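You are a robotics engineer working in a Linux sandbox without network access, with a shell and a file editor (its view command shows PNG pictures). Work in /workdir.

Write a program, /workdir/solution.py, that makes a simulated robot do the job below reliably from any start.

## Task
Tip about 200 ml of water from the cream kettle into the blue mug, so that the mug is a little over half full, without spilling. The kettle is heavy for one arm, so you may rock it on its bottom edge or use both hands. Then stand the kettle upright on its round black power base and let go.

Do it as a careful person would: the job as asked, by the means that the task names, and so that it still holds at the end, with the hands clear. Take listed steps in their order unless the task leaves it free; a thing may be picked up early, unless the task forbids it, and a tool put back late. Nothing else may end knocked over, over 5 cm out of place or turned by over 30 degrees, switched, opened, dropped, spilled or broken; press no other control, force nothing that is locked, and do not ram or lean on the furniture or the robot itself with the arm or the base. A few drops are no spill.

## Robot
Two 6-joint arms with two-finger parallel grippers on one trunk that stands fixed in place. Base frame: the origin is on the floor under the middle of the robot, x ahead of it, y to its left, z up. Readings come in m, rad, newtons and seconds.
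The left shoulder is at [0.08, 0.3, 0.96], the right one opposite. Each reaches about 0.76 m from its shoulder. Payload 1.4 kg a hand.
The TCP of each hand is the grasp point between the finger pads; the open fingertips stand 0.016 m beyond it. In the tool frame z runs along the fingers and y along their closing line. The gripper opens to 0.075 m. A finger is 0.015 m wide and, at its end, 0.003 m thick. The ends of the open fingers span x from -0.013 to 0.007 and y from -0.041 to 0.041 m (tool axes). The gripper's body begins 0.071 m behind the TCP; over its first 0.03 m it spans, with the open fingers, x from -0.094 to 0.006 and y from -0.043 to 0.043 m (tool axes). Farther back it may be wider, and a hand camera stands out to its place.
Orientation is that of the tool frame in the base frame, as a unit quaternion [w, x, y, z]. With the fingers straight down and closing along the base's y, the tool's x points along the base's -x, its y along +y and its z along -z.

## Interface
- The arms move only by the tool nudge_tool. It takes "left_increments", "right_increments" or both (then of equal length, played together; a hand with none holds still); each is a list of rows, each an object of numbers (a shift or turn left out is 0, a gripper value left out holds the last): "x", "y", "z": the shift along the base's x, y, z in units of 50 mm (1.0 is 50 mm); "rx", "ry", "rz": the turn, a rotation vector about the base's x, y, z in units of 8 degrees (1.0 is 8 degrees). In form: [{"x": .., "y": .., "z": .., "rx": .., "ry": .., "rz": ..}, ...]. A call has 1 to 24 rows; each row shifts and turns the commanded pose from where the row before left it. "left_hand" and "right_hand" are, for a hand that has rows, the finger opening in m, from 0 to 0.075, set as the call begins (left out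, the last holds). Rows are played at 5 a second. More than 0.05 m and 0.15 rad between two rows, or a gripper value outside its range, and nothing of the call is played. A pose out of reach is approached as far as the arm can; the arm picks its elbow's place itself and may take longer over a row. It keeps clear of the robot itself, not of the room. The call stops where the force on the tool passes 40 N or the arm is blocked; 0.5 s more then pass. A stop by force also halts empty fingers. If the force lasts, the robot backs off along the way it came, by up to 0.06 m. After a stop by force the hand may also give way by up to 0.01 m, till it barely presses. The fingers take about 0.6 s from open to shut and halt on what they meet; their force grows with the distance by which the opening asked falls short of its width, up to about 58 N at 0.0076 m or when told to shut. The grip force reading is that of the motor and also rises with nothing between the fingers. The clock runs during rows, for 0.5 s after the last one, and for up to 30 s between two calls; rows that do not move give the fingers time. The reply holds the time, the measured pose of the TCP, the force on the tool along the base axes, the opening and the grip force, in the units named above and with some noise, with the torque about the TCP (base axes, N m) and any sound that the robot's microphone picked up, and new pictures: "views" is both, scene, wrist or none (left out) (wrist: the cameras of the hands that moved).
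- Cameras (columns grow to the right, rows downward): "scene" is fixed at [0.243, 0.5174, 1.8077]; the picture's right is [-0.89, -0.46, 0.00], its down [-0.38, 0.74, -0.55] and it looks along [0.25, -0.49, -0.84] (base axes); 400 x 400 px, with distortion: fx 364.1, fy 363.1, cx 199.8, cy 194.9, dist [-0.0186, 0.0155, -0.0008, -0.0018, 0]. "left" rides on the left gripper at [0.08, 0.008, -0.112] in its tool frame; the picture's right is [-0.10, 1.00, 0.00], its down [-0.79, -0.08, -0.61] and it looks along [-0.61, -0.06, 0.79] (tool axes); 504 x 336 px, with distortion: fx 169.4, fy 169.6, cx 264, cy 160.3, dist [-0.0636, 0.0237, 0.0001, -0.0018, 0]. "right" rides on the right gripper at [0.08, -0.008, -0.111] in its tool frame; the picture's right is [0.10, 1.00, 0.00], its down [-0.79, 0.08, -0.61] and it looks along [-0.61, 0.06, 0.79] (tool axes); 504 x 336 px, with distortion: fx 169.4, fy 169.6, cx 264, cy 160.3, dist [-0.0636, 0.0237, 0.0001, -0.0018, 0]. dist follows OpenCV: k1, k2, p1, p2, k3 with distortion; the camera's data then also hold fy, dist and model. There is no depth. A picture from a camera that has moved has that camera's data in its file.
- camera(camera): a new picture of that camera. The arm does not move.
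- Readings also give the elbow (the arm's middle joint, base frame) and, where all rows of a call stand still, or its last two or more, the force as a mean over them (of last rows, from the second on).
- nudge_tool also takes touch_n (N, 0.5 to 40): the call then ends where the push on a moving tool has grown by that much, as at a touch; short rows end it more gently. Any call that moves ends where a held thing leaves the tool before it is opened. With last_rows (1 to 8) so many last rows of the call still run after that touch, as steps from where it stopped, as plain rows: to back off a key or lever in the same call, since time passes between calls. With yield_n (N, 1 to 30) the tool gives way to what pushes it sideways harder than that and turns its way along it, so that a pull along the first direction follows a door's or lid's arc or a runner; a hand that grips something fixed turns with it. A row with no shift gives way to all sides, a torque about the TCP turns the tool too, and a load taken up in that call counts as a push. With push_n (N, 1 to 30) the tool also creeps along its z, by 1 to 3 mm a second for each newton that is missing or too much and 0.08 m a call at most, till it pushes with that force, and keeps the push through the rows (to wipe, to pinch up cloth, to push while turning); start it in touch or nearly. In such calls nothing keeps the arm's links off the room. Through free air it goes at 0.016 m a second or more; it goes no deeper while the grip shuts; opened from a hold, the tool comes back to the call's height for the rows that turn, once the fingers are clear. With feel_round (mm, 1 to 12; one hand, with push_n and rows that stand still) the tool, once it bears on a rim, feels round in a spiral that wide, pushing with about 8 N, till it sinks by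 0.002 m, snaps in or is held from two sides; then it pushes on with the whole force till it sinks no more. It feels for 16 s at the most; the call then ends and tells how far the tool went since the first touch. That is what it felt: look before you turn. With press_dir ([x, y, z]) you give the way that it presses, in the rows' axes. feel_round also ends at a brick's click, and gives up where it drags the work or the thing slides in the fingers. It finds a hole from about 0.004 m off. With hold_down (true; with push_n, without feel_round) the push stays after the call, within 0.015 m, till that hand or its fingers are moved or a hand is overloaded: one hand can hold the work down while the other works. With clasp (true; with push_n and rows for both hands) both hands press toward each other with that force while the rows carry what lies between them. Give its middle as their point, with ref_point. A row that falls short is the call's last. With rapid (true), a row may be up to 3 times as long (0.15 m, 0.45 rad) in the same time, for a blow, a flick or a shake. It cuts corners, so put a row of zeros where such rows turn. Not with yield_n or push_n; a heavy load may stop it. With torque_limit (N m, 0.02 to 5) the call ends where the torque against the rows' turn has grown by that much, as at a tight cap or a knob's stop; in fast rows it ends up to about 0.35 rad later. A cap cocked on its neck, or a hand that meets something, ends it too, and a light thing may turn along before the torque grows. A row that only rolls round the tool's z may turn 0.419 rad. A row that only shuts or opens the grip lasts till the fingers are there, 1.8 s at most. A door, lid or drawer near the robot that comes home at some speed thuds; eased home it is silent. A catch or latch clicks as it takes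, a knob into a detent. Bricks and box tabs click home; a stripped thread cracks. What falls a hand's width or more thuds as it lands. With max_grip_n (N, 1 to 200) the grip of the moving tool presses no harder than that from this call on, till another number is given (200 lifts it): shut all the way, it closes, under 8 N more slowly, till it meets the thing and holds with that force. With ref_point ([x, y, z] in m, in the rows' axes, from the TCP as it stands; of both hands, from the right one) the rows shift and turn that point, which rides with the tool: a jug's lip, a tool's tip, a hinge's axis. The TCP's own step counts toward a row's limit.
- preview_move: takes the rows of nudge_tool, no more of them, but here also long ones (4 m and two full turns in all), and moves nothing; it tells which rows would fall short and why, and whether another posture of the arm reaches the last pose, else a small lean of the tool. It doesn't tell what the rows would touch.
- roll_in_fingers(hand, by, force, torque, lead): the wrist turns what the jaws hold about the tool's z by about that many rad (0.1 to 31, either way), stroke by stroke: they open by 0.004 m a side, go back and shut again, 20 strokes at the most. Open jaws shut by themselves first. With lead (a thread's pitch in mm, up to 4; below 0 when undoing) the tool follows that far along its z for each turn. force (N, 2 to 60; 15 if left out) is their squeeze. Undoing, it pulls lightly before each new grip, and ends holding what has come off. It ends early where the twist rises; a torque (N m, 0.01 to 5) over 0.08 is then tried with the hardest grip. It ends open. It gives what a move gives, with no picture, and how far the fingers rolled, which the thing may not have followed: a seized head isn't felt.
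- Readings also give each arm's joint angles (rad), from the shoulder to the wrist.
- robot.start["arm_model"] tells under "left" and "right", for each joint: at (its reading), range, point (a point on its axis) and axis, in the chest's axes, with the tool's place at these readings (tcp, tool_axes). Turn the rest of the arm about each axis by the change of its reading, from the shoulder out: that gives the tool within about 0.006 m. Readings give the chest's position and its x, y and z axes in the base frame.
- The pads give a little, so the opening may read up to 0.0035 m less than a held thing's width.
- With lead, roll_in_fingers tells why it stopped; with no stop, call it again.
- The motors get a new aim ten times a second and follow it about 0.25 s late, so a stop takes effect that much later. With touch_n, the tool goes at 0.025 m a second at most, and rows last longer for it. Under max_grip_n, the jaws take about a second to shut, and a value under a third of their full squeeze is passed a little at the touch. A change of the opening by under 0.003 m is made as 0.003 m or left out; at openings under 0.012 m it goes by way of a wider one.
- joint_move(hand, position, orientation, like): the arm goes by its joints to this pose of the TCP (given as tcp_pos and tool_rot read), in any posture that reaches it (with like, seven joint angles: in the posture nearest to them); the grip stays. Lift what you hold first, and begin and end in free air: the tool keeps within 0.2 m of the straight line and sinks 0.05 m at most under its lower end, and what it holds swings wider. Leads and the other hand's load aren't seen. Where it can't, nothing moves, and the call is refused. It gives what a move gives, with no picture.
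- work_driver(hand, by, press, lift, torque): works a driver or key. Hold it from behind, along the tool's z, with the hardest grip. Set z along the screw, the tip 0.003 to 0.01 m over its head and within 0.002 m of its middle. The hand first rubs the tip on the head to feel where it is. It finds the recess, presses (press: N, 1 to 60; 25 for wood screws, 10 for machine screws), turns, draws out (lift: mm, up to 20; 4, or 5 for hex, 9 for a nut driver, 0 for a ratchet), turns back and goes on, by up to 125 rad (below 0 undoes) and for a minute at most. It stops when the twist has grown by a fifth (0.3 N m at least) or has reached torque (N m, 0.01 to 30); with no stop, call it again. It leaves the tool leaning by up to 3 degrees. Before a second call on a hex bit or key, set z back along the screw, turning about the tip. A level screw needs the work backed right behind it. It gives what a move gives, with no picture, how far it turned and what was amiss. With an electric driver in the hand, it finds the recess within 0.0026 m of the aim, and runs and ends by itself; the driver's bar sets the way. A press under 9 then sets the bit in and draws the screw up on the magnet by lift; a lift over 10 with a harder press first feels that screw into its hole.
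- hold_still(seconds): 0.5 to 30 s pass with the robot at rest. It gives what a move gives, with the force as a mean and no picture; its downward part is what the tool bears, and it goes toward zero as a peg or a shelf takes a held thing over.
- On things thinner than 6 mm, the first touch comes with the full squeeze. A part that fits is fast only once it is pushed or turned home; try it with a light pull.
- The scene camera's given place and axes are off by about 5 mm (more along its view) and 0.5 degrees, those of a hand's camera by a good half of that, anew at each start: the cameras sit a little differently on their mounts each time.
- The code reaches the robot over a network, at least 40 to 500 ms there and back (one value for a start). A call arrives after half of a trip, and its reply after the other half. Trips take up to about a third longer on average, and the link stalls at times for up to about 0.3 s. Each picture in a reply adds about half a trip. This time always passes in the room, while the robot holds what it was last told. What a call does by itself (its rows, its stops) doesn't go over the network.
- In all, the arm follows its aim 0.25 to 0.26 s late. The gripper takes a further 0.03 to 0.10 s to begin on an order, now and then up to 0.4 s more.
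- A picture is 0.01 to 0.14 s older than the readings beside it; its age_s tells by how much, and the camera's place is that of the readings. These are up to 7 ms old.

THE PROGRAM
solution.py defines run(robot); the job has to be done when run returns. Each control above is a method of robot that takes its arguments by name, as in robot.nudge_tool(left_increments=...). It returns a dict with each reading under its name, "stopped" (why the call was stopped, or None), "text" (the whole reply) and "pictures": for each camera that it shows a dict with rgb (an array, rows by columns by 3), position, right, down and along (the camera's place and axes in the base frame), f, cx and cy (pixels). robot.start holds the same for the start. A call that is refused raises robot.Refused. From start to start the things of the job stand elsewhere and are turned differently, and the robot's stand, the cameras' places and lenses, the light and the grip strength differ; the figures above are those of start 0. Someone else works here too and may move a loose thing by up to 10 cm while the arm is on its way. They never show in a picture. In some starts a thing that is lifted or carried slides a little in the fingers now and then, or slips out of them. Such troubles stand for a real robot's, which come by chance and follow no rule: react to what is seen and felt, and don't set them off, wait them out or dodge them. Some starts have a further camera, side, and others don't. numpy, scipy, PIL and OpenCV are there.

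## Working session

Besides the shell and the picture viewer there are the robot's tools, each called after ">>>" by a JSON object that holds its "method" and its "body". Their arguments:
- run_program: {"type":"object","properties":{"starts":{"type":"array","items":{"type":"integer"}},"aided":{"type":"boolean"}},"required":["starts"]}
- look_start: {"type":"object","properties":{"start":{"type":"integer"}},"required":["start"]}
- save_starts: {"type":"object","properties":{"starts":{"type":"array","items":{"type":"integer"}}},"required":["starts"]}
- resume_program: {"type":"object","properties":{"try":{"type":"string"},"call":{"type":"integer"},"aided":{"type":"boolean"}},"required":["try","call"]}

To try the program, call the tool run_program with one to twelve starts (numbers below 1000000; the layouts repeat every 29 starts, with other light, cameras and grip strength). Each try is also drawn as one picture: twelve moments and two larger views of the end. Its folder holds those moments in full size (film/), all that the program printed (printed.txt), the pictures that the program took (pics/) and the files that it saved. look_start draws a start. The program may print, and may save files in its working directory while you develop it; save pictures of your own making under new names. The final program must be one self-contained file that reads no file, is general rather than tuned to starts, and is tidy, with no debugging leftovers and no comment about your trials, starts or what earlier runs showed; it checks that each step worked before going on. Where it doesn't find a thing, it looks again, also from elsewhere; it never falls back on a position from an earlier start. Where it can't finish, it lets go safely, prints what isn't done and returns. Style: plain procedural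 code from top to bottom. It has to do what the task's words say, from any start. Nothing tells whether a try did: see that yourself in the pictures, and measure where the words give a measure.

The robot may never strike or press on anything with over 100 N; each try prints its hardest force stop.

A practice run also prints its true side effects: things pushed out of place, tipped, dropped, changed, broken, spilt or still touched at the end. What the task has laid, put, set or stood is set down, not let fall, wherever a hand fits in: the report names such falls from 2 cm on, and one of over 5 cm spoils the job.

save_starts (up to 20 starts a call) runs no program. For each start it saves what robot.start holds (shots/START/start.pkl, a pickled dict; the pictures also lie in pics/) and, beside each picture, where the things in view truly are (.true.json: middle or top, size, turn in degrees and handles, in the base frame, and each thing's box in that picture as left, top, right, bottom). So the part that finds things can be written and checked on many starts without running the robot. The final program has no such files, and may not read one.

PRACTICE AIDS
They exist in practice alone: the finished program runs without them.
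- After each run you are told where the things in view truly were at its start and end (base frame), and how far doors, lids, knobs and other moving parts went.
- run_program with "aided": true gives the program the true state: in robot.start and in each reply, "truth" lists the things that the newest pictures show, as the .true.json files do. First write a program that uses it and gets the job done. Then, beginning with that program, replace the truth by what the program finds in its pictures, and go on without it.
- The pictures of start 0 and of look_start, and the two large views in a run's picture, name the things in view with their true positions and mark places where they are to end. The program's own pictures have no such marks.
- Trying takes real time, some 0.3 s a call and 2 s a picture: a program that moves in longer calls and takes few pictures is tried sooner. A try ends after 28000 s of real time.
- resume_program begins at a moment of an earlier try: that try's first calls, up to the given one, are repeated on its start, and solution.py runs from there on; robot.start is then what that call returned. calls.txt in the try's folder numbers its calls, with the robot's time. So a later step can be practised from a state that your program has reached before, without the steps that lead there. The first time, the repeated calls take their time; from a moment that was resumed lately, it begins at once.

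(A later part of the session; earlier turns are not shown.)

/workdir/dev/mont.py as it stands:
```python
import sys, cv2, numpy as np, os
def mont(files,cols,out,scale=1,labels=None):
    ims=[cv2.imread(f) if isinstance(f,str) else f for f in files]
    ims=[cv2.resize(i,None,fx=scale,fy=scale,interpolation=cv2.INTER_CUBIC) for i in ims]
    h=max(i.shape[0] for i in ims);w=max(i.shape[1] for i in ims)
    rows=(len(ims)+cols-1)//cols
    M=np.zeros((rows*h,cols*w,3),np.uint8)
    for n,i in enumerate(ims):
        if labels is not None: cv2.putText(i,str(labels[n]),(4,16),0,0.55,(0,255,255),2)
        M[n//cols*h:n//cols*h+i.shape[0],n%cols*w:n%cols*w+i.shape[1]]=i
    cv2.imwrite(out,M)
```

View /workdir/view/sc0.png

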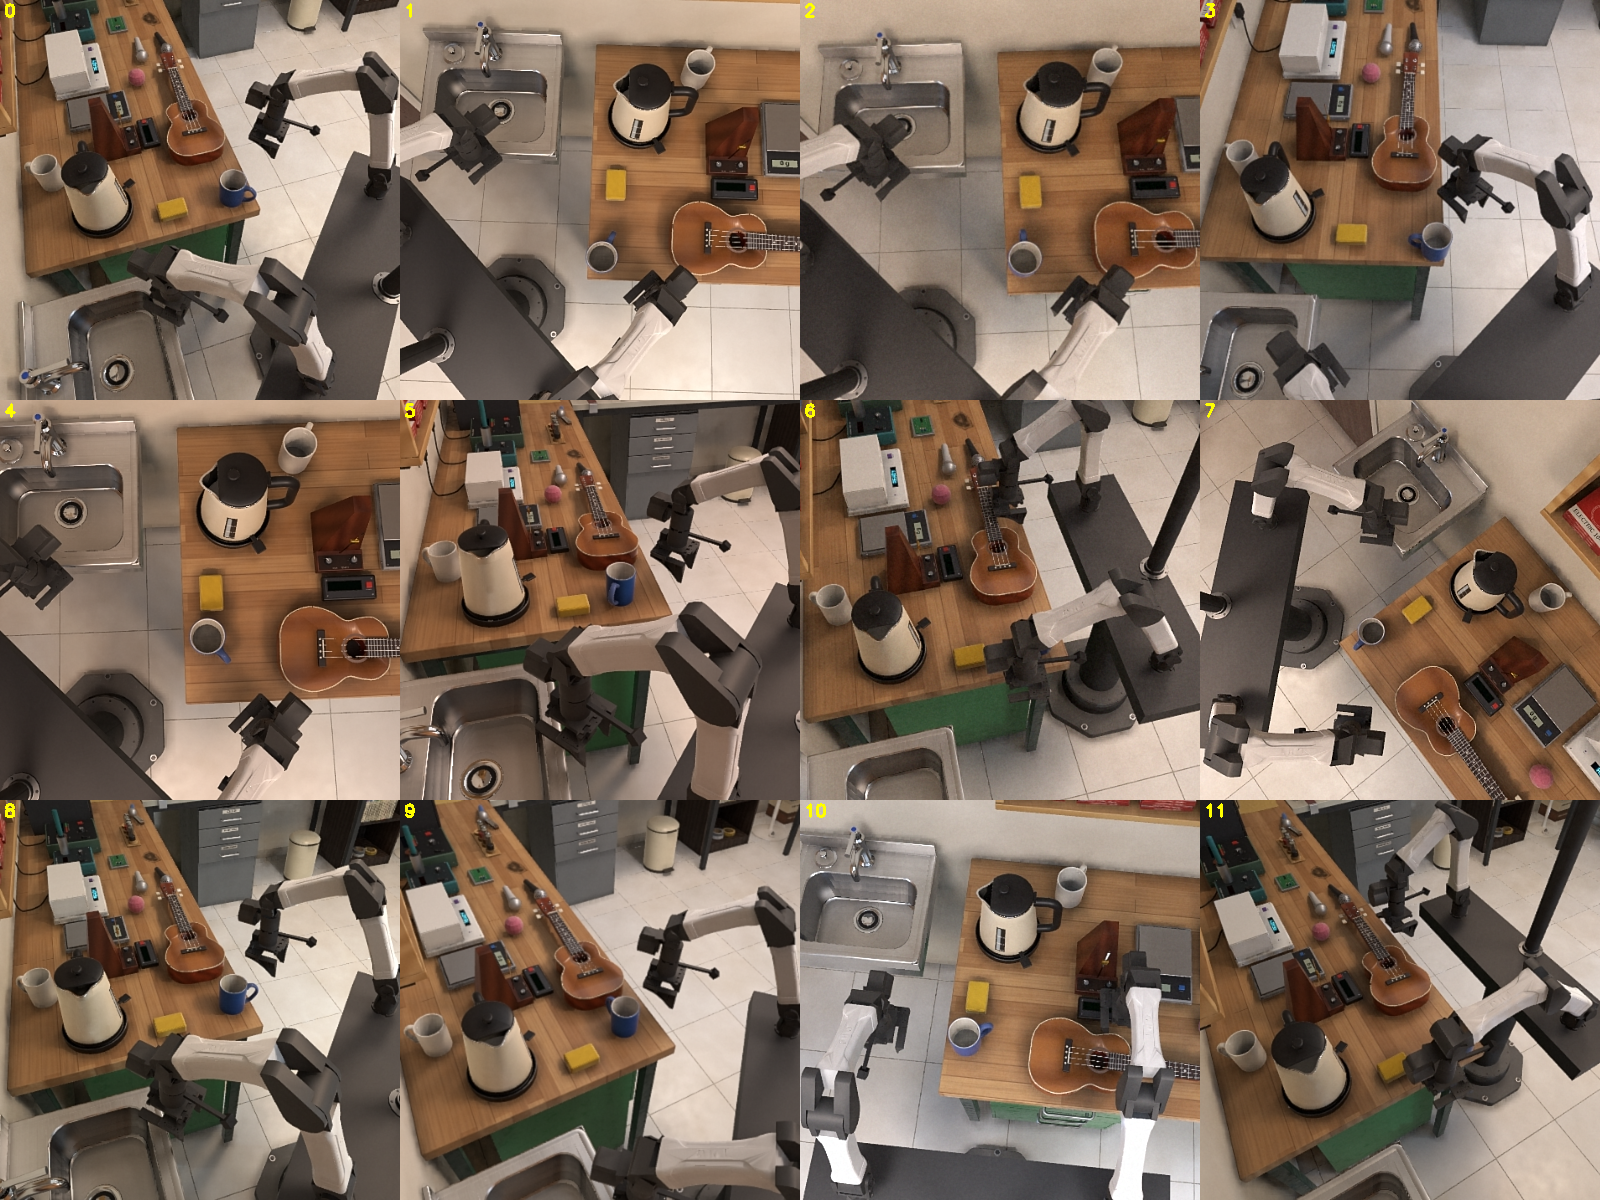

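View /workdir/view/sc1.png

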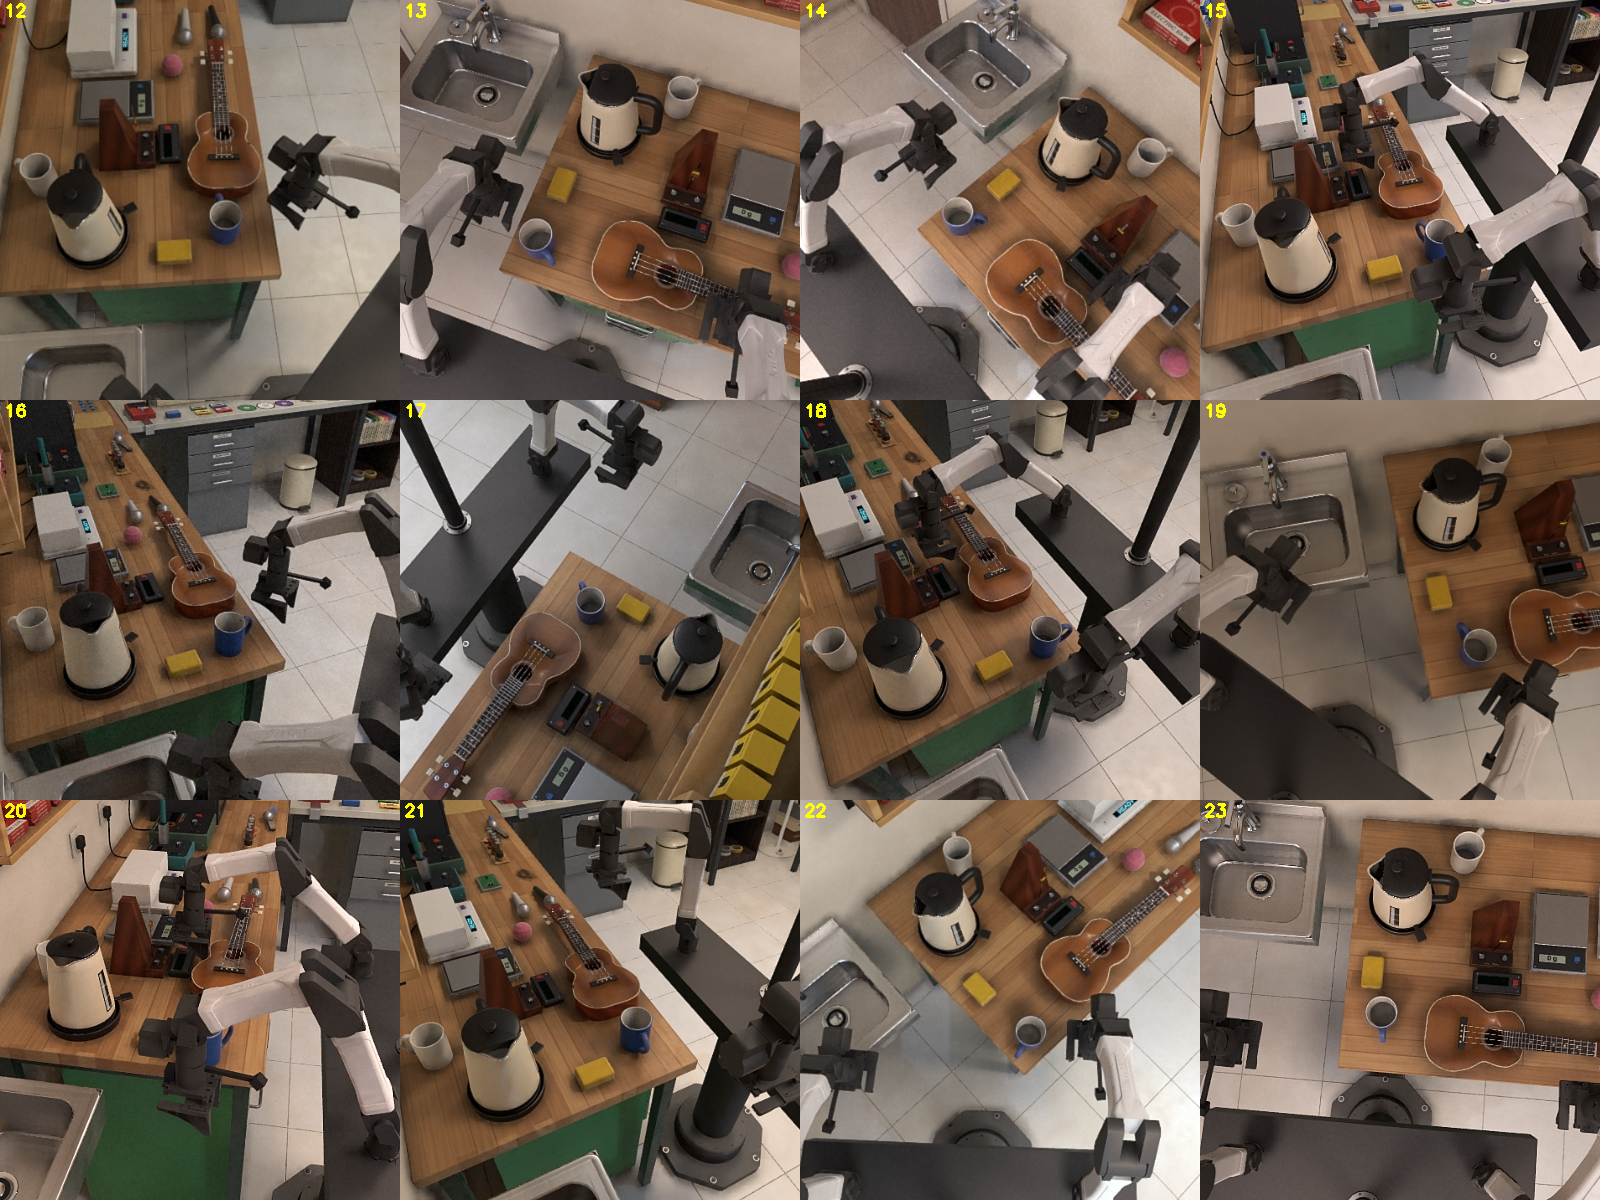

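```bash
cd /workdir; python3 -c "
import sys; sys.path.insert(0,'dev')
from mont import mont
r=[1,2,4,5,7,8,10,13,17]
mont([f'shots/{s}/pics/000_side.png' for s in r],3,f'view/side.png',1,list(r))
import cv2
a=cv2.imread('shots/4/pics/000_scene.png')[10:190,170:350]
b=cv2.imread('shots/10/pics/000_scene.png')[40:220,150:330]
c=cv2.imread('shots/5/pics/000_scene.png')[80:260,10:190]
d=cv2.imread('shots/3/pics/000_scene.png')[90:270,0:180]
mont([a,b,c,d],2,'view/k.png',4)
"
```

```text
(no output)
```

View /workdir/view/side.png

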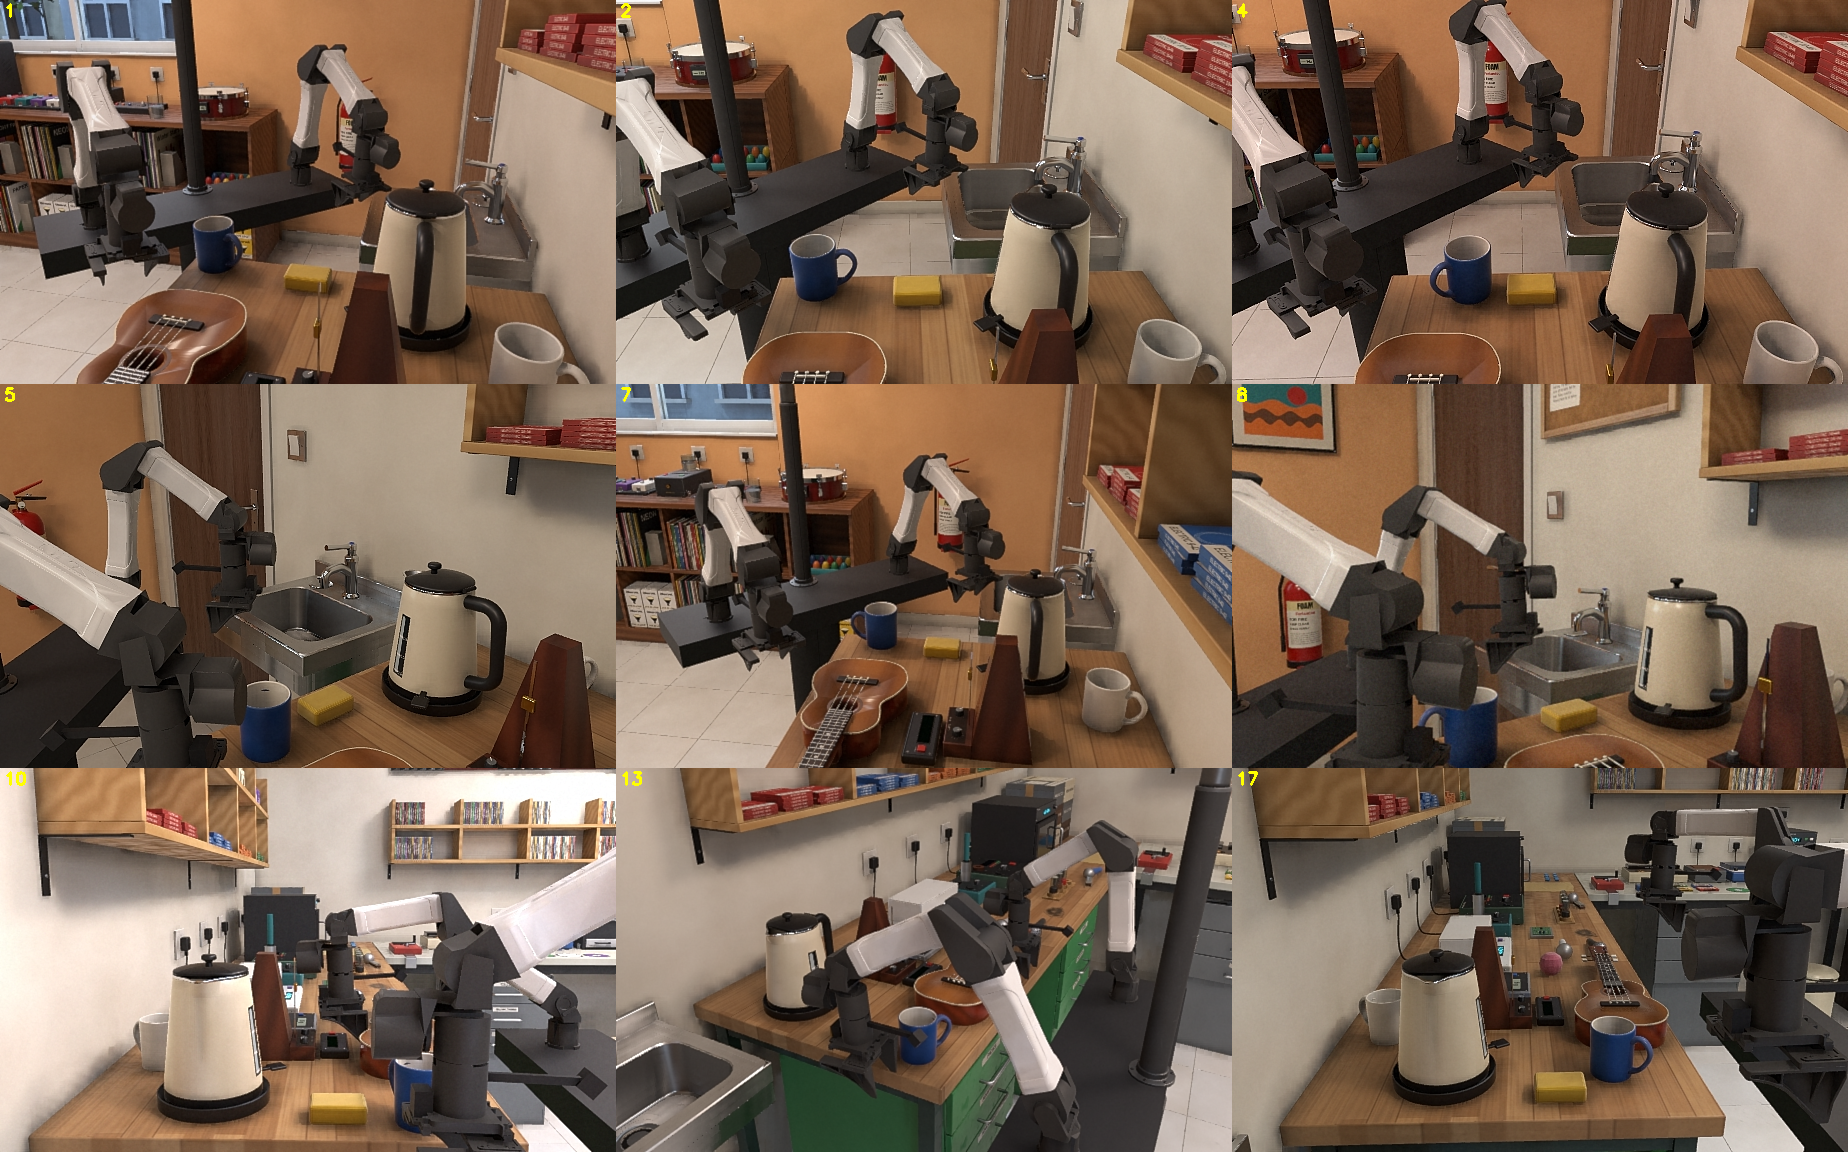

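View /workdir/view/k.png

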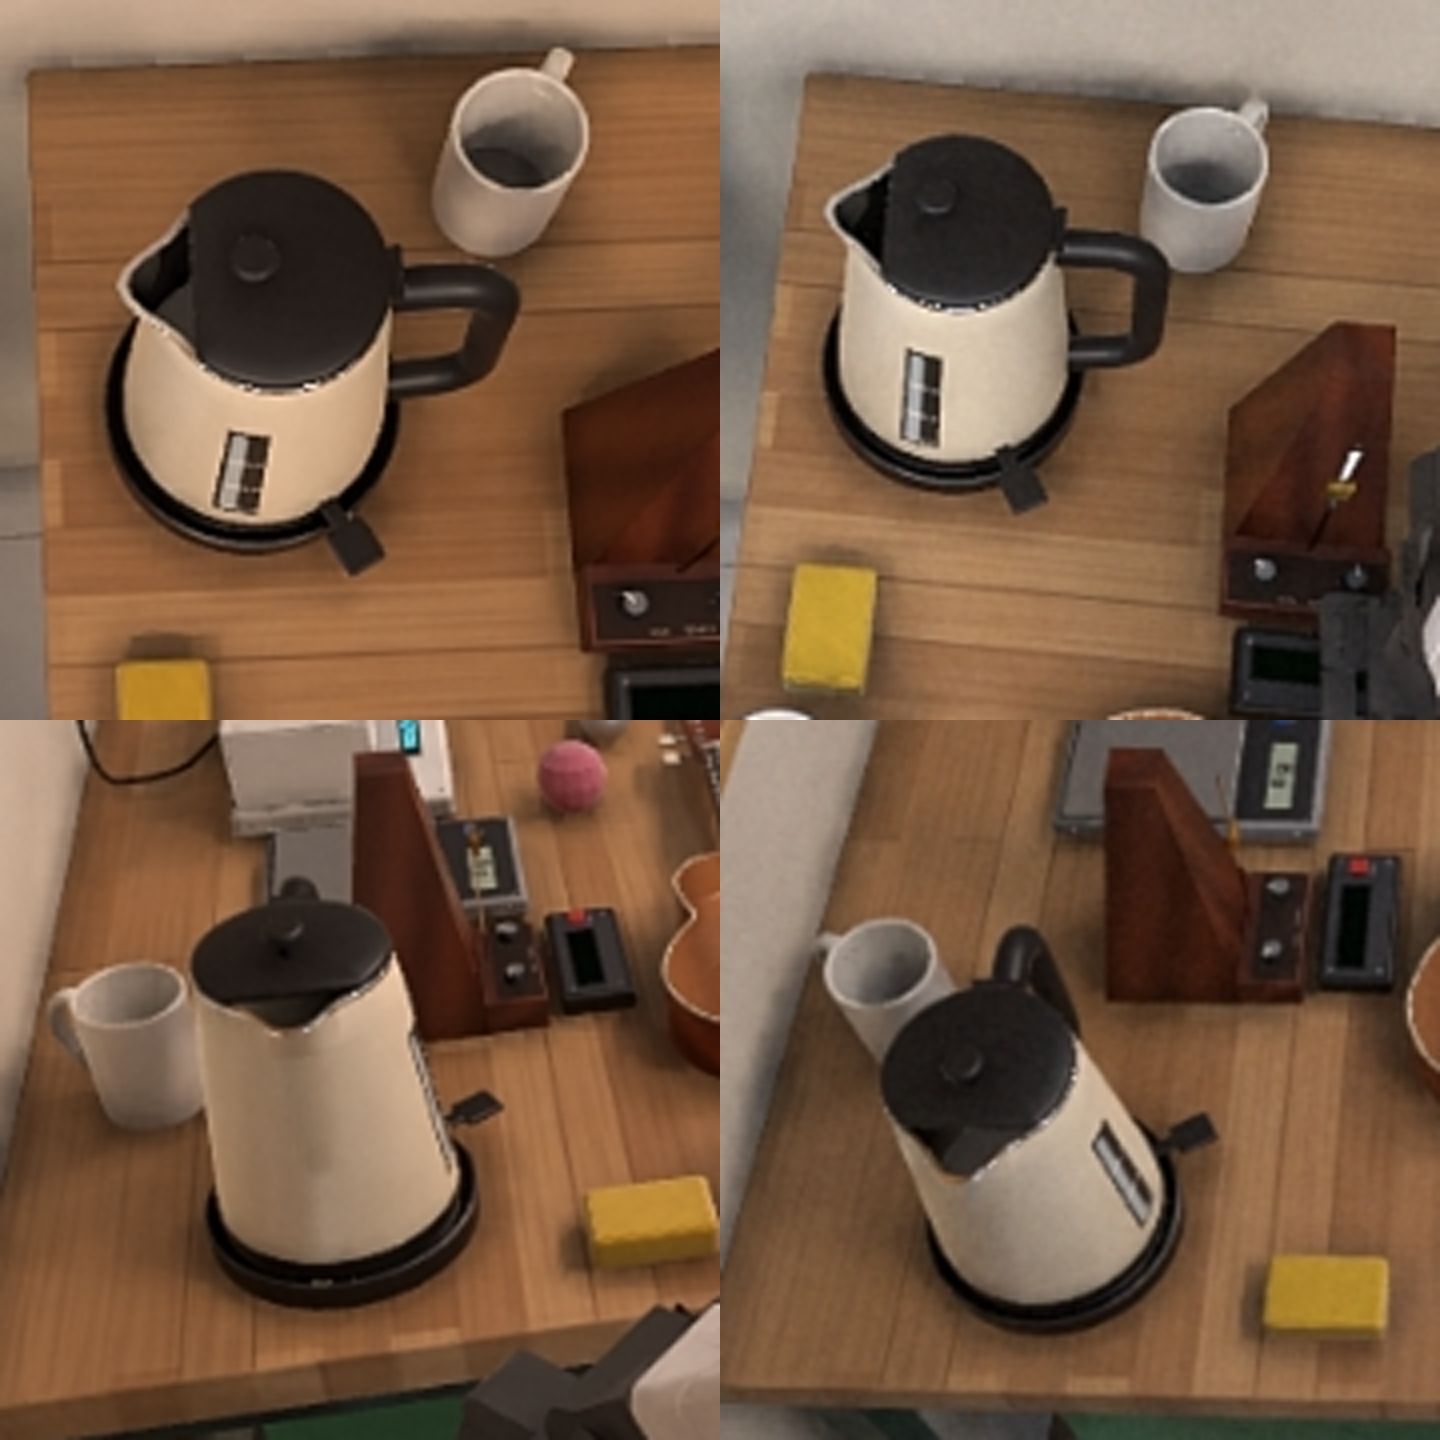

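```bash
cd /workdir; cat > dev/kin.py <<'E'
import pickle, numpy as np
from scipy.spatial.transform import Rotation as Rot
d=pickle.load(open('/workdir/shots/1/start.pkl','rb'))
AM=d['arm_model']; CH=np.array([0,0,0.96])
def fk(side,q,AM=AM):
    m=AM[side]; R=np.eye(3); t=np.zeros(3); pts=[];axs=[]
    for i in range(7):
        if i==2: continue
        a=np.array(m['axis'][i]);a=a/np.linalg.norm(a);p=np.array(m['point'][i])
        pts.append(R@p+t+CH);axs.append(R@a)
        Ri=Rot.from_rotvec(a*(q[i]-m['at'][i])).as_matrix()
        t=R@(p-Ri@p)+t; R=R@Ri
    return R@np.array(m['tcp'])+t+CH, R@np.array(m['tool_axes']).T, np.array(pts), np.array(axs)
if __name__=='__main__':
    np.set_printoptions(precision=4,suppress=True)
    for side in ('left','right'):
        for q in ([0,0,0,0,0,np.pi/2,0],[0,np.pi/2,0,0,0,np.pi/2,0]):
            p,R,pts,axs=fk(side,q);print(side,q);print(p);print(R);print(np.c_[pts,axs])
E
python3 dev/kin.py; python3 - <<'E'
import json,glob,numpy as np
for s in [0,1,6,10,11,14,17]:
    T={}
    for f in glob.glob(f'/workdir/shots/{s}/pics/*.true.json'):
        for t in json.load(open(f))['things']: T[t['name']]=t
    b=np.array(T['kettle base']['centre'][:2]);h=np.array(T['kettle']['handles'][0][:2])
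    print(s,b,h,'axis L,R',[round(np.linalg.norm(b-[.06,y]),3) for y in(.3,-.3)],'handle',[round(np.linalg.norm(h-[.06,y]),3) for y in(.3,-.3)])
    if s in(10,14):
        for n,t in T.items():
            if 'metro' in n or 'scale' in n or n in('ukulele','bench tuner','cleaning sponge'): print('   ',n,np.round(np.array(t['centre'])-[*b,0],3),t.get('size'),t.get('yaw'),t.get('foot_top_z'))
E
```

```text
left [0, 0, 0, 0, 0, 1.5707963267948966, 0]
[0.0639 0.3    1.7093]
[[ 1.      0.      0.0001]
 [-0.0001  1.      0.0001]
 [ 0.     -0.0001  1.    ]]
[[ 0.06    0.3     0.9191  0.      0.     -1.    ]
 [ 0.08    0.3     0.96   -0.      1.      0.    ]
 [ 0.0799  0.3     1.224  -0.      1.     -0.    ]
 [ 0.02    0.3     1.4691 -0.      1.     -0.    ]
 [-0.0196  0.3     1.543  -1.     -0.      0.    ]
 [ 0.02    0.3     1.5784 -0.0001 -0.0001 -1.    ]]
left [0, 1.5707963267948966, 0, 0, 0, 1.5707963267948966, 0]
[0.8293 0.3    0.9761]
[[ 0.     -0.0001  1.    ]
 [-0.0001  1.      0.0001]
 [-1.     -0.     -0.0001]]
[[ 0.06    0.3     0.9191  0.      0.     -1.    ]
 [ 0.08    0.3     0.96   -0.      1.      0.    ]
 [ 0.344   0.3     0.9601 -0.      1.      0.    ]
 [ 0.5891  0.3     1.02   -0.      1.     -0.    ]
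 [ 0.663   0.3     1.0596  0.      0.      1.    ]
 [ 0.6984  0.3     1.02   -1.     -0.0001  0.0001]]
right [0, 0, 0, 0, 0, 1.5707963267948966, 0]
[ 0.0641 -0.3     1.7094]
[[ 1.      0.0001  0.    ]
 [-0.0001  1.     -0.0001]
 [-0.      0.0001  1.    ]]
[[ 0.06   -0.3     0.9191  0.      0.      1.    ]
 [ 0.08   -0.3     0.96    0.0001  1.      0.    ]
 [ 0.08   -0.3     1.224   0.0001  1.      0.    ]
 [ 0.0201 -0.2999  1.4691  0.0001  1.      0.    ]
 [-0.0195 -0.3     1.5431  1.     -0.0001  0.    ]
 [ 0.0201 -0.2999  1.5784  0.     -0.0001  1.    ]]
right [0, 1.5707963267948966, 0, 0, 0, 1.5707963267948966, 0]
[ 0.8294 -0.3001  0.9759]
[[-0.      0.0001  1.    ]
 [-0.0001  1.     -0.0001]
 [-1.     -0.0001 -0.    ]]
[[ 0.06   -0.3     0.9191  0.      0.      1.    ]
 [ 0.08   -0.3     0.96    0.0001  1.      0.    ]
 [ 0.344  -0.3     0.96    0.0001  1.      0.    ]
 [ 0.5891 -0.3     1.0199  0.0001  1.      0.    ]
 [ 0.6631 -0.3     1.0595  0.     -0.     -1.    ]
 [ 0.6984 -0.3     1.0199  1.     -0.0001 -0.    ]]
0 [0.772 0.161] [0.861 0.073] axis L,R [np.float64(0.725), np.float64(0.848)] handle [np.float64(0.833), np.float64(0.884)]
1 [0.772 0.091] [0.861 0.002] axis L,R [np.float64(0.742), np.float64(0.812)] handle [np.float64(0.855), np.float64(0.856)]
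6 [0.76  0.118] [ 0.76  -0.007] axis L,R [np.float64(0.723), np.float64(0.815)] handle [np.float64(0.764), np.float64(0.759)]
10 [0.76  0.018] [ 0.76  -0.107] axis L,R [np.float64(0.755), np.float64(0.769)] handle [np.float64(0.81), np.float64(0.726)]
    bench tuner [-0.2   -0.268  0.87 ] [0.13, 0.06, 0.02] -90.0 [0.86, 0.88]
    ukulele [-0.35  -0.359  0.894] [0.19, 0.541, 0.068] 178.0 [0.86, 0.928]
    metronome tempo knob [-0.138 -0.278  0.896] None None None
    metronome run knob [-0.138 -0.218  0.896] None None None
    metronome rod [-0.119 -0.248  0.99 ] None None None
    metronome [-0.082 -0.248  0.965] [0.11, 0.155, 0.21] -90.0 [0.86, 1.07]
    parts scale tare key [-0.12  -0.473  0.884] None None None
11 [0.81  0.118] [ 0.81  -0.007] axis L,R [np.float64(0.772), np.float64(0.859)] handle [np.float64(0.81), np.float64(0.805)]
14 [0.76  0.068] [ 0.76  -0.057] axis L,R [np.float64(0.737), np.float64(0.791)] handle [np.float64(0.786), np.float64(0.741)]
    bench tuner [-0.2   -0.268  0.87 ] [0.13, 0.06, 0.02] -90.0 [0.86, 0.88]
    metronome tempo knob [-0.138 -0.278  0.896] None None None
    ukulele [-0.35  -0.359  0.894] [0.19, 0.541, 0.068] 178.0 [0.86, 0.928]
    parts scale tare key [-0.12  -0.473  0.884] None None None
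    metronome run knob [-0.138 -0.218  0.896] None None None
    metronome rod [-0.119 -0.248  0.99 ] None None None
17 [ 0.76  -0.032] [ 0.76  -0.157] axis L,R [np.float64(0.775), np.float64(0.75)] handle [np.float64(0.836), np.float64(0.714)]
```

```bash
cd /workdir; cat > dev/lib.py <<'E'
import numpy as np, cv2, pickle
from scipy.spatial.transform import Rotation as Rot
np.set_printoptions(precision=4,suppress=True,linewidth=160)
SY={'left':0.3,'right':-0.3}
def rv(v): return Rot.from_rotvec(v).as_matrix()
def Rx(a): return rv([a,0,0])
def Ry(a): return rv([0,a,0])
def Rz(a): return rv([0,0,a])
def logR(R): return Rot.from_matrix(R).as_rotvec()
def q2R(q): return Rot.from_quat([q[1],q[2],q[3],q[0]]).as_matrix()
def R2q(R):
    q=Rot.from_matrix(R).as_quat(); return [float(q[3]),float(q[0]),float(q[1]),float(q[2])]
FWD=np.array([[0,0,1.],[0,1,0],[-1,0,0]])
D=np.pi/180
def ori(yaw,pitch,roll=0):
    "yaw about z, pitch down, roll about finger direction (rad)"
    return Rz(yaw)@Ry(pitch)@Rx(roll)@FWD
L1,L2,L3=0.264,np.hypot(0.2451,0.06),0.074
BEND=np.arctan2(0.06,0.2451)
def ik(side,p,R):
    "returns (yaw, shoulder, elbow, wpitch, wyaw, roll), margin of reach"
    W=np.array(p)-R@[0.044,0,0.1663]-[0.06,SY[side],0.96]
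    a=np.arctan2(W[1],W[0]); M=Rz(-a)@R@FWD.T
    z=M[:,0]; wy=np.arcsin(np.clip(z[1],-1,1)); pit=np.arctan2(-z[2],z[0])
    N=(Ry(pit)@Rz(wy)).T@M; roll=np.arctan2(N[2,1],N[1,1])
    u=np.hypot(W[0],W[1])-0.02-L3*np.cos(pit); w=W[2]+L3*np.sin(pit)
    d=np.hypot(u,w); margin=L1+L2-d
    c=np.clip((d*d-L1*L1-L2*L2)/(2*L1*L2),-1,1); e=np.arccos(c)
    sh=np.arctan2(u,w)-np.arctan2(L2*np.sin(e),L1+L2*np.cos(e))
    el=e+BEND; wp=pit+np.pi/2-sh-el
    return np.array([a,sh,el,wp,wy,roll]),margin
def fk(side,q):
    a,sh,el,wp,wy,roll=q
    p=np.array([0.02,0,0])+L1*np.array([np.sin(sh),0,np.cos(sh)])
    E=p.copy()
    p=p+L2*np.array([np.sin(sh+el-BEND),0,np.cos(sh+el-BEND)])
    pit=sh+el+wp-np.pi/2
    p=p+L3*np.array([np.cos(pit),0,-np.sin(pit)])
    R=Rz(a)@Ry(pit)@Rz(wy)@Rx(roll)@FWD
    return Rz(a)@p+[0.06,SY[side],0.96]+R@[0.044,0,0.1663],R
def qread(r,side):
    j=r[side+'_joint angles']
    if side=='left': return np.array([-j[0],j[1],j[3],j[4],j[5]-np.pi/2,-j[6]])
    return np.array([j[0],j[1],j[3],j[4],np.pi/2-j[5],j[6]])
def pose(r,side): return np.array(r[side+'_tcp_pos']),q2R(r[side+'_tool_rot'])
def ypr(R):
    M=R@FWD.T; return Rot.from_matrix(M).as_euler('ZYX')/D
class Bot:
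    def __init__(s,robot):
        s.robot=robot; s.r=robot.start
        s.cmd={h:pose(s.r,h) for h in SY}; s.n=0
    def show(s,h,tag=''):
        r=s.r;p,R=pose(r,h);c=s.cmd[h]
        print(f"{tag:10s} t={r['clock']:.1f} {h[0]} p={p} ypr={np.round(ypr(R),1)} err={np.round((p-c[0])*1000,1)} rot={np.round(logR(R@c[1].T)/D,1)} F={r[h+'_force']} M={r[h+'_moment']} w={r[h+'_grip_width']} g={r[h+'_gripper_force']} q={np.round(qread(r,h)/D,1)} {r['stopped'] or ''}")
    def rows(s,h,poses):
        out=[];p0,R0=s.cmd[h]
        for p,R in poses:
            d=(np.array(p)-p0)/0.05;w=logR(R@R0.T)/(8*D)
            out.append(dict(zip(('x','y','z','rx','ry','rz'),map(float,np.r_[d,w]))));p0,R0=np.array(p),R
        return out
    def play(s,paths,grip=None,**kw):
        n=len(next(iter(paths.values())))
        for i in range(0,n,24):
            a=dict(kw)
            if i+24<n: a.pop('views',None)
            for h,P in paths.items():
                a[h+'_increments']=s.rows(h,P[i:i+24])
                if grip and h in grip: a[h+'_hand']=grip[h]
            s.r=s.robot.nudge_tool(**a)
            for h,P in paths.items(): s.cmd[h]=(np.array(P[i:i+24][-1][0]),P[i:i+24][-1][1])
            if s.r['stopped']:
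                print('STOP',s.r['stopped']);break
        return s.r
    def line(s,h,p,R=None,step=0.03,rstep=0.1,n=None):
        p0,R0=s.cmd[h]; R=R0 if R is None else R; p=np.array(p,float)
        w=logR(R@R0.T)
        n=n or max(1,int(np.ceil(max(np.linalg.norm(p-p0)/step,np.linalg.norm(w)/rstep))))
        return [(p0+(p-p0)*k/n,rv(w*k/n)@R0) for k in range(1,n+1)]
    def move(s,h,p,R=None,step=0.03,rstep=0.1,grip=None,hold=0,**kw):
        P=s.line(h,p,R,step,rstep);P+= [P[-1]]*hold
        return s.play({h:P},{h:grip} if grip is not None else None,**kw)
    def by(s,h,d,**kw): return s.move(h,s.cmd[h][0]+d,**kw)
    def grip(s,h,w,n=5,**kw): return s.play({h:[s.cmd[h]]*n},{h:w},**kw)
    def pic(s,c):
        r=s.robot.camera(camera=c); return r['pictures'][c]
def truth(r):
    t=r['truth']; 
    if isinstance(t,dict): t=t['things']
    return {x['name']:x for x in t}
E
cat > dev/mk.sh <<'E'
#!/bin/sh
cat /workdir/dev/lib.py /workdir/dev/$1.py > /workdir/solution.py
E
chmod +x dev/mk.sh
cat > dev/e1.py <<'E'
def run(robot):
    b=Bot(robot); print(robot.start.keys()); print(str(robot.start.get('truth'))[:300])
    h='right'
    b.show(h,'start')
    r=b.move(h,[0.40,-0.30,1.15],ori(0,45*D)); print(r['text']); print(r.keys()); b.show(h)
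    for i in range(3):
        b.grip(h,0.075,n=2); b.show(h,'still')
    b.move(h,[0.55,-0.17,1.12],ori(10*D,0),views='both'); b.show(h)
    for i in range(2):
        b.grip(h,0.075,n=2); b.show(h,'still')
    b.move(h,[0.62,-0.157,1.05],ori(5*D,0),views='both'); b.show(h)
    b.pic('side')
    print(robot.preview_move(right_increments=[{'x':4}]))
    h='left'
    b.move(h,[0.5,0.2,1.15],ori(-10*D,30*D)); b.show(h)
    b.move(h,[0.62,0.1,1.15],ori(-20*D,10*D,100*D),views='both'); b.show(h)
    b.pic('side')
    b.move(h,[0.62,0.1,1.15],ori(-20*D,10*D,-100*D),views='both'); b.show(h)
    b.pic('side')
    for k in range(5):
        b.by(h,[0,0,0.002]);b.show(h,'up2')
    for k in range(5):
        b.by(h,[0,0.002,0]);b.show(h,'y2')
E
dev/mk.sh e1; python3 - <<'E'
import sys; sys.path.insert(0,'/workdir/dev')
from lib import *
import kin
rng=np.random.default_rng(0)
for side in SY:
  for i in range(3):
    j=[rng.uniform(-1,1),rng.uniform(0,1.2),0,rng.uniform(.4,1.6),rng.uniform(-1,1),rng.uniform(1,2),rng.uniform(-1,1)]
    p,R,_,_=kin.fk(side,j); q=qread({side+'_joint angles':j},side)
    print(fk(side,q)[0]-p, logR(fk(side,q)[1]@R.T), ik(side,p,R)[0]-q)
E
```

```text
[ 0.     -0.0001  0.0001] [ 0.0001 -0.      0.0001] [ 0.0003 -0.002   0.004  -0.0018  0.0001 -0.0003]
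[ 0.0001  0.     -0.0001] [-0.     -0.     -0.0001] [-0.0001 -0.0003  0.0003  0.0002  0.0001 -0.0002]
[ 0.0001 -0.0001  0.    ] [ 0.0001 -0.0001 -0.    ] [ 0.0001 -0.0007  0.0008 -0.      0.0001 -0.0001]
[-0.      0.0001  0.0001] [-0.0001  0.      0.0001] [-0.0001 -0.0006  0.0013 -0.0008 -0.0001 -0.    ]
[ 0.0001  0.0001 -0.    ] [0.0001 0.     0.    ] [-0.0001 -0.0003  0.0005 -0.0001 -0.0001 -0.0001]
[-0.  0.  0.] [0.     0.     0.0002] [-0.     -0.0003  0.0008 -0.0004 -0.0001 -0.0001]
```

>>> {"method": "run_program", "body": {"starts": [23], "aided": true}}

```text
start 23: the program ran to its end; ended at 29 s after 26 calls; force stops 0; side effects: none; picture: runs/003_start23/film.png
truly, at the start (base frame, m): kettle middle [0.76, -0.063, 0.974], turned -90.0 degrees; mug middle [0.434, -0.008, 0.907], turned -174.0 degrees; kettle base middle [0.76, -0.032, 0.871], turned -90.0 degrees; ukulele a string middle [0.394, -0.377, 0.929], slid to -0.0 (shut 0.0, open 0.003); ukulele e string middle [0.405, -0.377, 0.929], slid to -0.0 (shut 0.0, open 0.003); ukulele a peg middle [0.362, -0.577, 0.898], turned to 0.0 degrees (shut -180.0, open 180.0); ukulele c string middle [0.417, -0.378, 0.929], slid to -0.0 (shut 0.0, open 0.003); ukulele g string middle [0.428, -0.378, 0.929], slid to -0.0 (shut 0.0, open 0.003); ukulele e peg middle [0.36, -0.613, 0.898], turned to 0.0 degrees (shut -180.0, open 180.0); ukulele g peg middle [0.446, -0.58, 0.898], turned to -0.0 degrees (shut -180.0, open 180.0); ukulele middle [0.41, -0.391, 0.894], turned 178.0 degrees; foam windscreen middle [0.54, -0.58, 0.889]; hand microphone middle [0.39, -0.779, 0.884], turned 95.0 degrees; bench tuner power key middle [0.564, -0.346, 0.882], slid to -0.0 (shut 0.0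, open 0.002); bench tuner middle [0.56, -0.3, 0.87], turned -90.0 degrees; cleaning sponge middle [0.56, 0.03, 0.875]
truly, at the end (base frame, m): kettle middle [0.76, -0.063, 0.974], turned -90.0 degrees; mug middle [0.434, -0.008, 0.907], turned -174.0 degrees; kettle base middle [0.76, -0.032, 0.871], turned -90.0 degrees; metronome rod middle [0.641, -0.28, 0.99], turned to -0.0 degrees (shut -30.0, open 30.0); kettle switch middle [0.663, -0.087, 0.898], turned to 0.0 degrees (shut 0.0, open 14.0); metronome run knob middle [0.622, -0.25, 0.896], turned to 0.0 degrees (shut 0.0, open 90.0); metronome middle [0.678, -0.28, 0.965], turned -90.0 degrees; kettle lid middle [0.761, -0.035, 1.075], turned to -0.0 degrees (shut 0.0, open 82.0); metronome tempo knob middle [0.622, -0.31, 0.896], turned to 135.0 degrees (shut 0.0, open 270.0); bench tuner middle [0.56, -0.3, 0.87], turned -90.0 degrees; bench tuner power key middle [0.564, -0.346, 0.882], slid to -0.0 (shut 0.0, open 0.002); cleaning sponge middle [0.56, 0.03, 0.875]; ukulele middle [0.41, -0.391, 0.894], turned 178.0 degrees; ukulele g string middle [0.428, -0.378, 0.929], slid to -0.0 (shut 0.0, open 0.003); mug middle [0.91, -0.2, 0.907], turned -30.0 degrees; ukulele c string middle [0.417, -0.378, 0.929], slid to -0.0 (shut 0.0, open 0.003)
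truly, parts that move: ukulele a string slides from 0 (shut) to 3 (open) mm: -0 at the start, -0 to -0 on the way, -0 at the end; ukulele e string slides from 0 (shut) to 3 (open) mm: -0 at the start, -0 to -0 on the way, -0 at the end; ukulele a peg turns from -180 (shut) to 180 (open) degrees: 0 at the start, 0 to 0 on the way, 0 at the end; ukulele c string slides from 0 (shut) to 3 (open) mm: -0 at the start, -0 to -0 on the way, -0 at the end; ukulele g string slides from 0 (shut) to 3 (open) mm: -0 at the start, -0 to -0 on the way, -0 at the end; ukulele e peg turns from -180 (shut) to 180 (open) degrees: 0 at the start, 0 to 0 on the way, 0 at the end; ukulele g peg turns from -180 (shut) to 180 (open) degrees: -0 at the start, -0 to -0 on the way, -0 at the end; bench tuner power key slides from 0 (shut) to 2 (open) mm: -0 at the start, -0 to -0 on the way, -0 at the end
99.7] err=[-3.2  0.5  0.2] rot=[-0.3  0.1  0.1] F=[1.7, -1.5, 0.5] M=[0.07, 0.09, 0.06] w=0.075 g=0.1 q=[-25.5  18.7  90.7  -9.3   5.5  98.8] 
           t=21.0 l p=[0.6176 0.0972 1.154 ] ypr=[-20.1   9.7 118.2] err=[-2.4 -2.8  4. ] rot=[-131.3   47.8   24.2] F=[1.1, -1.2, 1.8] M=[0.02, 0.05, -0.03] w=0.075 g=0.0 q=[-25.2  18.7  93.1 -12.1   5.  117.3] 
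up2        t=22.0 l p=[0.6175 0.0972 1.1541] ypr=[-20.1   9.7 118.2] err=[-2.5 -2.8  2.1] rot=[-131.3   47.8   24.2] F=[-0.7, 0.0, 1.1] M=[-0.04, 0.0, 0.0] w=0.075 g=0.1 q=[-25.2  18.7  93.1 -12.    5.  117.3] 
up2        t=22.8 l p=[0.6176 0.0972 1.1541] ypr=[-20.1   9.7 118.2] err=[-2.4 -2.8  0.1] rot=[-131.3   47.8   24.2] F=[-1.4, 0.3, 0.4] M=[-0.04, -0.02, -0.02] w=0.075 g=0.1 q=[-25.2  18.7  93.1 -12.    5.  117.3] 
up2        t=23.6 l p=[0.6173 0.0974 1.1538] ypr=[-20.1   9.9 118.1] err=[-2.7 -2.6 -2.2] rot=[-131.3   47.8   24.4] F=[-2.8, 1.2, -3.4] M=[-0.07, -0.06, -0.01] w=0.075 g=0.1 q=[-25.1  18.7  93.1 -11.8   5.  117.3] 
up2        t=24.4 l p=[0.6174 0.0974 1.1539] ypr=[-20.1  10.1 118.2] err=[-2.6 -2.6 -4.1] rot=[-131.2   47.9   24.7] F=[-2.1, 1.1, -1.3] M=[-0.09, -0.05, 0.03] w=0.075 g=0.0 q=[-25.1  18.7  92.9 -11.4   5.  117.3] 
up2        t=25.1 l p=[0.6178 0.0972 1.1563] ypr=[-20.1  10.1 118.2] err=[-2.2 -2.8 -3.7] rot=[-131.1   47.9   24.7] F=[-1.6, 1.3, -3.4] M=[-0.02, -0.07, -0.01] w=0.075 g=0.0 q=[-25.1  18.7  92.3 -10.8   5.  117.3] 
y2         t=25.9 l p=[0.618  0.0983 1.1564] ypr=[-20.   10.1 118.2] err=[-2.  -3.7 -3.6] rot=[-131.2   47.8   24.8] F=[-1.8, -0.4, -1.8] M=[-0.06, -0.04, 0.03] w=0.075 g=0.1 q=[-25.   18.7  92.3 -10.8   4.9 117.3] 
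y2         t=26.7 l p=[0.6191 0.101  1.1565] ypr=[-19.8  10.1 118.2] err=[-0.9 -3.  -3.5] rot=[-131.3   47.6   24.8] F=[-0.9, -0.5, -2.0] M=[-0.11, -0.04, 0.05] w=0.075 g=0.0 q=[-24.7  18.7  92.3 -10.8   4.8 117.4] 
y2         t=27.5 l p=[0.6196 0.1022 1.157 ] ypr=[-19.8  10.1 118.2] err=[-0.4 -3.8 -3. ] rot=[-131.3   47.6   24.8] F=[6.5, -3.6, 1.6] M=[-0.02, 0.05, 0.04] w=0.075 g=0.1 q=[-24.5  18.6  92.3 -10.8   4.6 117.4] 
y2         t=28.2 l p=[0.6206 0.1044 1.1565] ypr=[-19.8  10.2 118.2] err=[ 0.6 -3.6 -3.5] rot=[-131.3   47.5   24.9] F=[1.1, -1.5, 1.5] M=[-0.05, 0.04, 0.08] w=0.075 g=0.0 q=[-24.2  18.7  92.3 -10.8   4.3 117.4] 
y2         t=29.0 l p=[0.6208 0.1053 1.1572] ypr=[-19.8  10.1 118.2] err=[ 0.8 -4.7 -2.8] rot=[-131.3   47.6   24.8] F=[8.8, -4.0, 1.7] M=[-0.06, -0.04, 0.0] w=0.075 g=0.0 q=[-24.1  18.6  92.3 -10.8   4.2 117.5]
```

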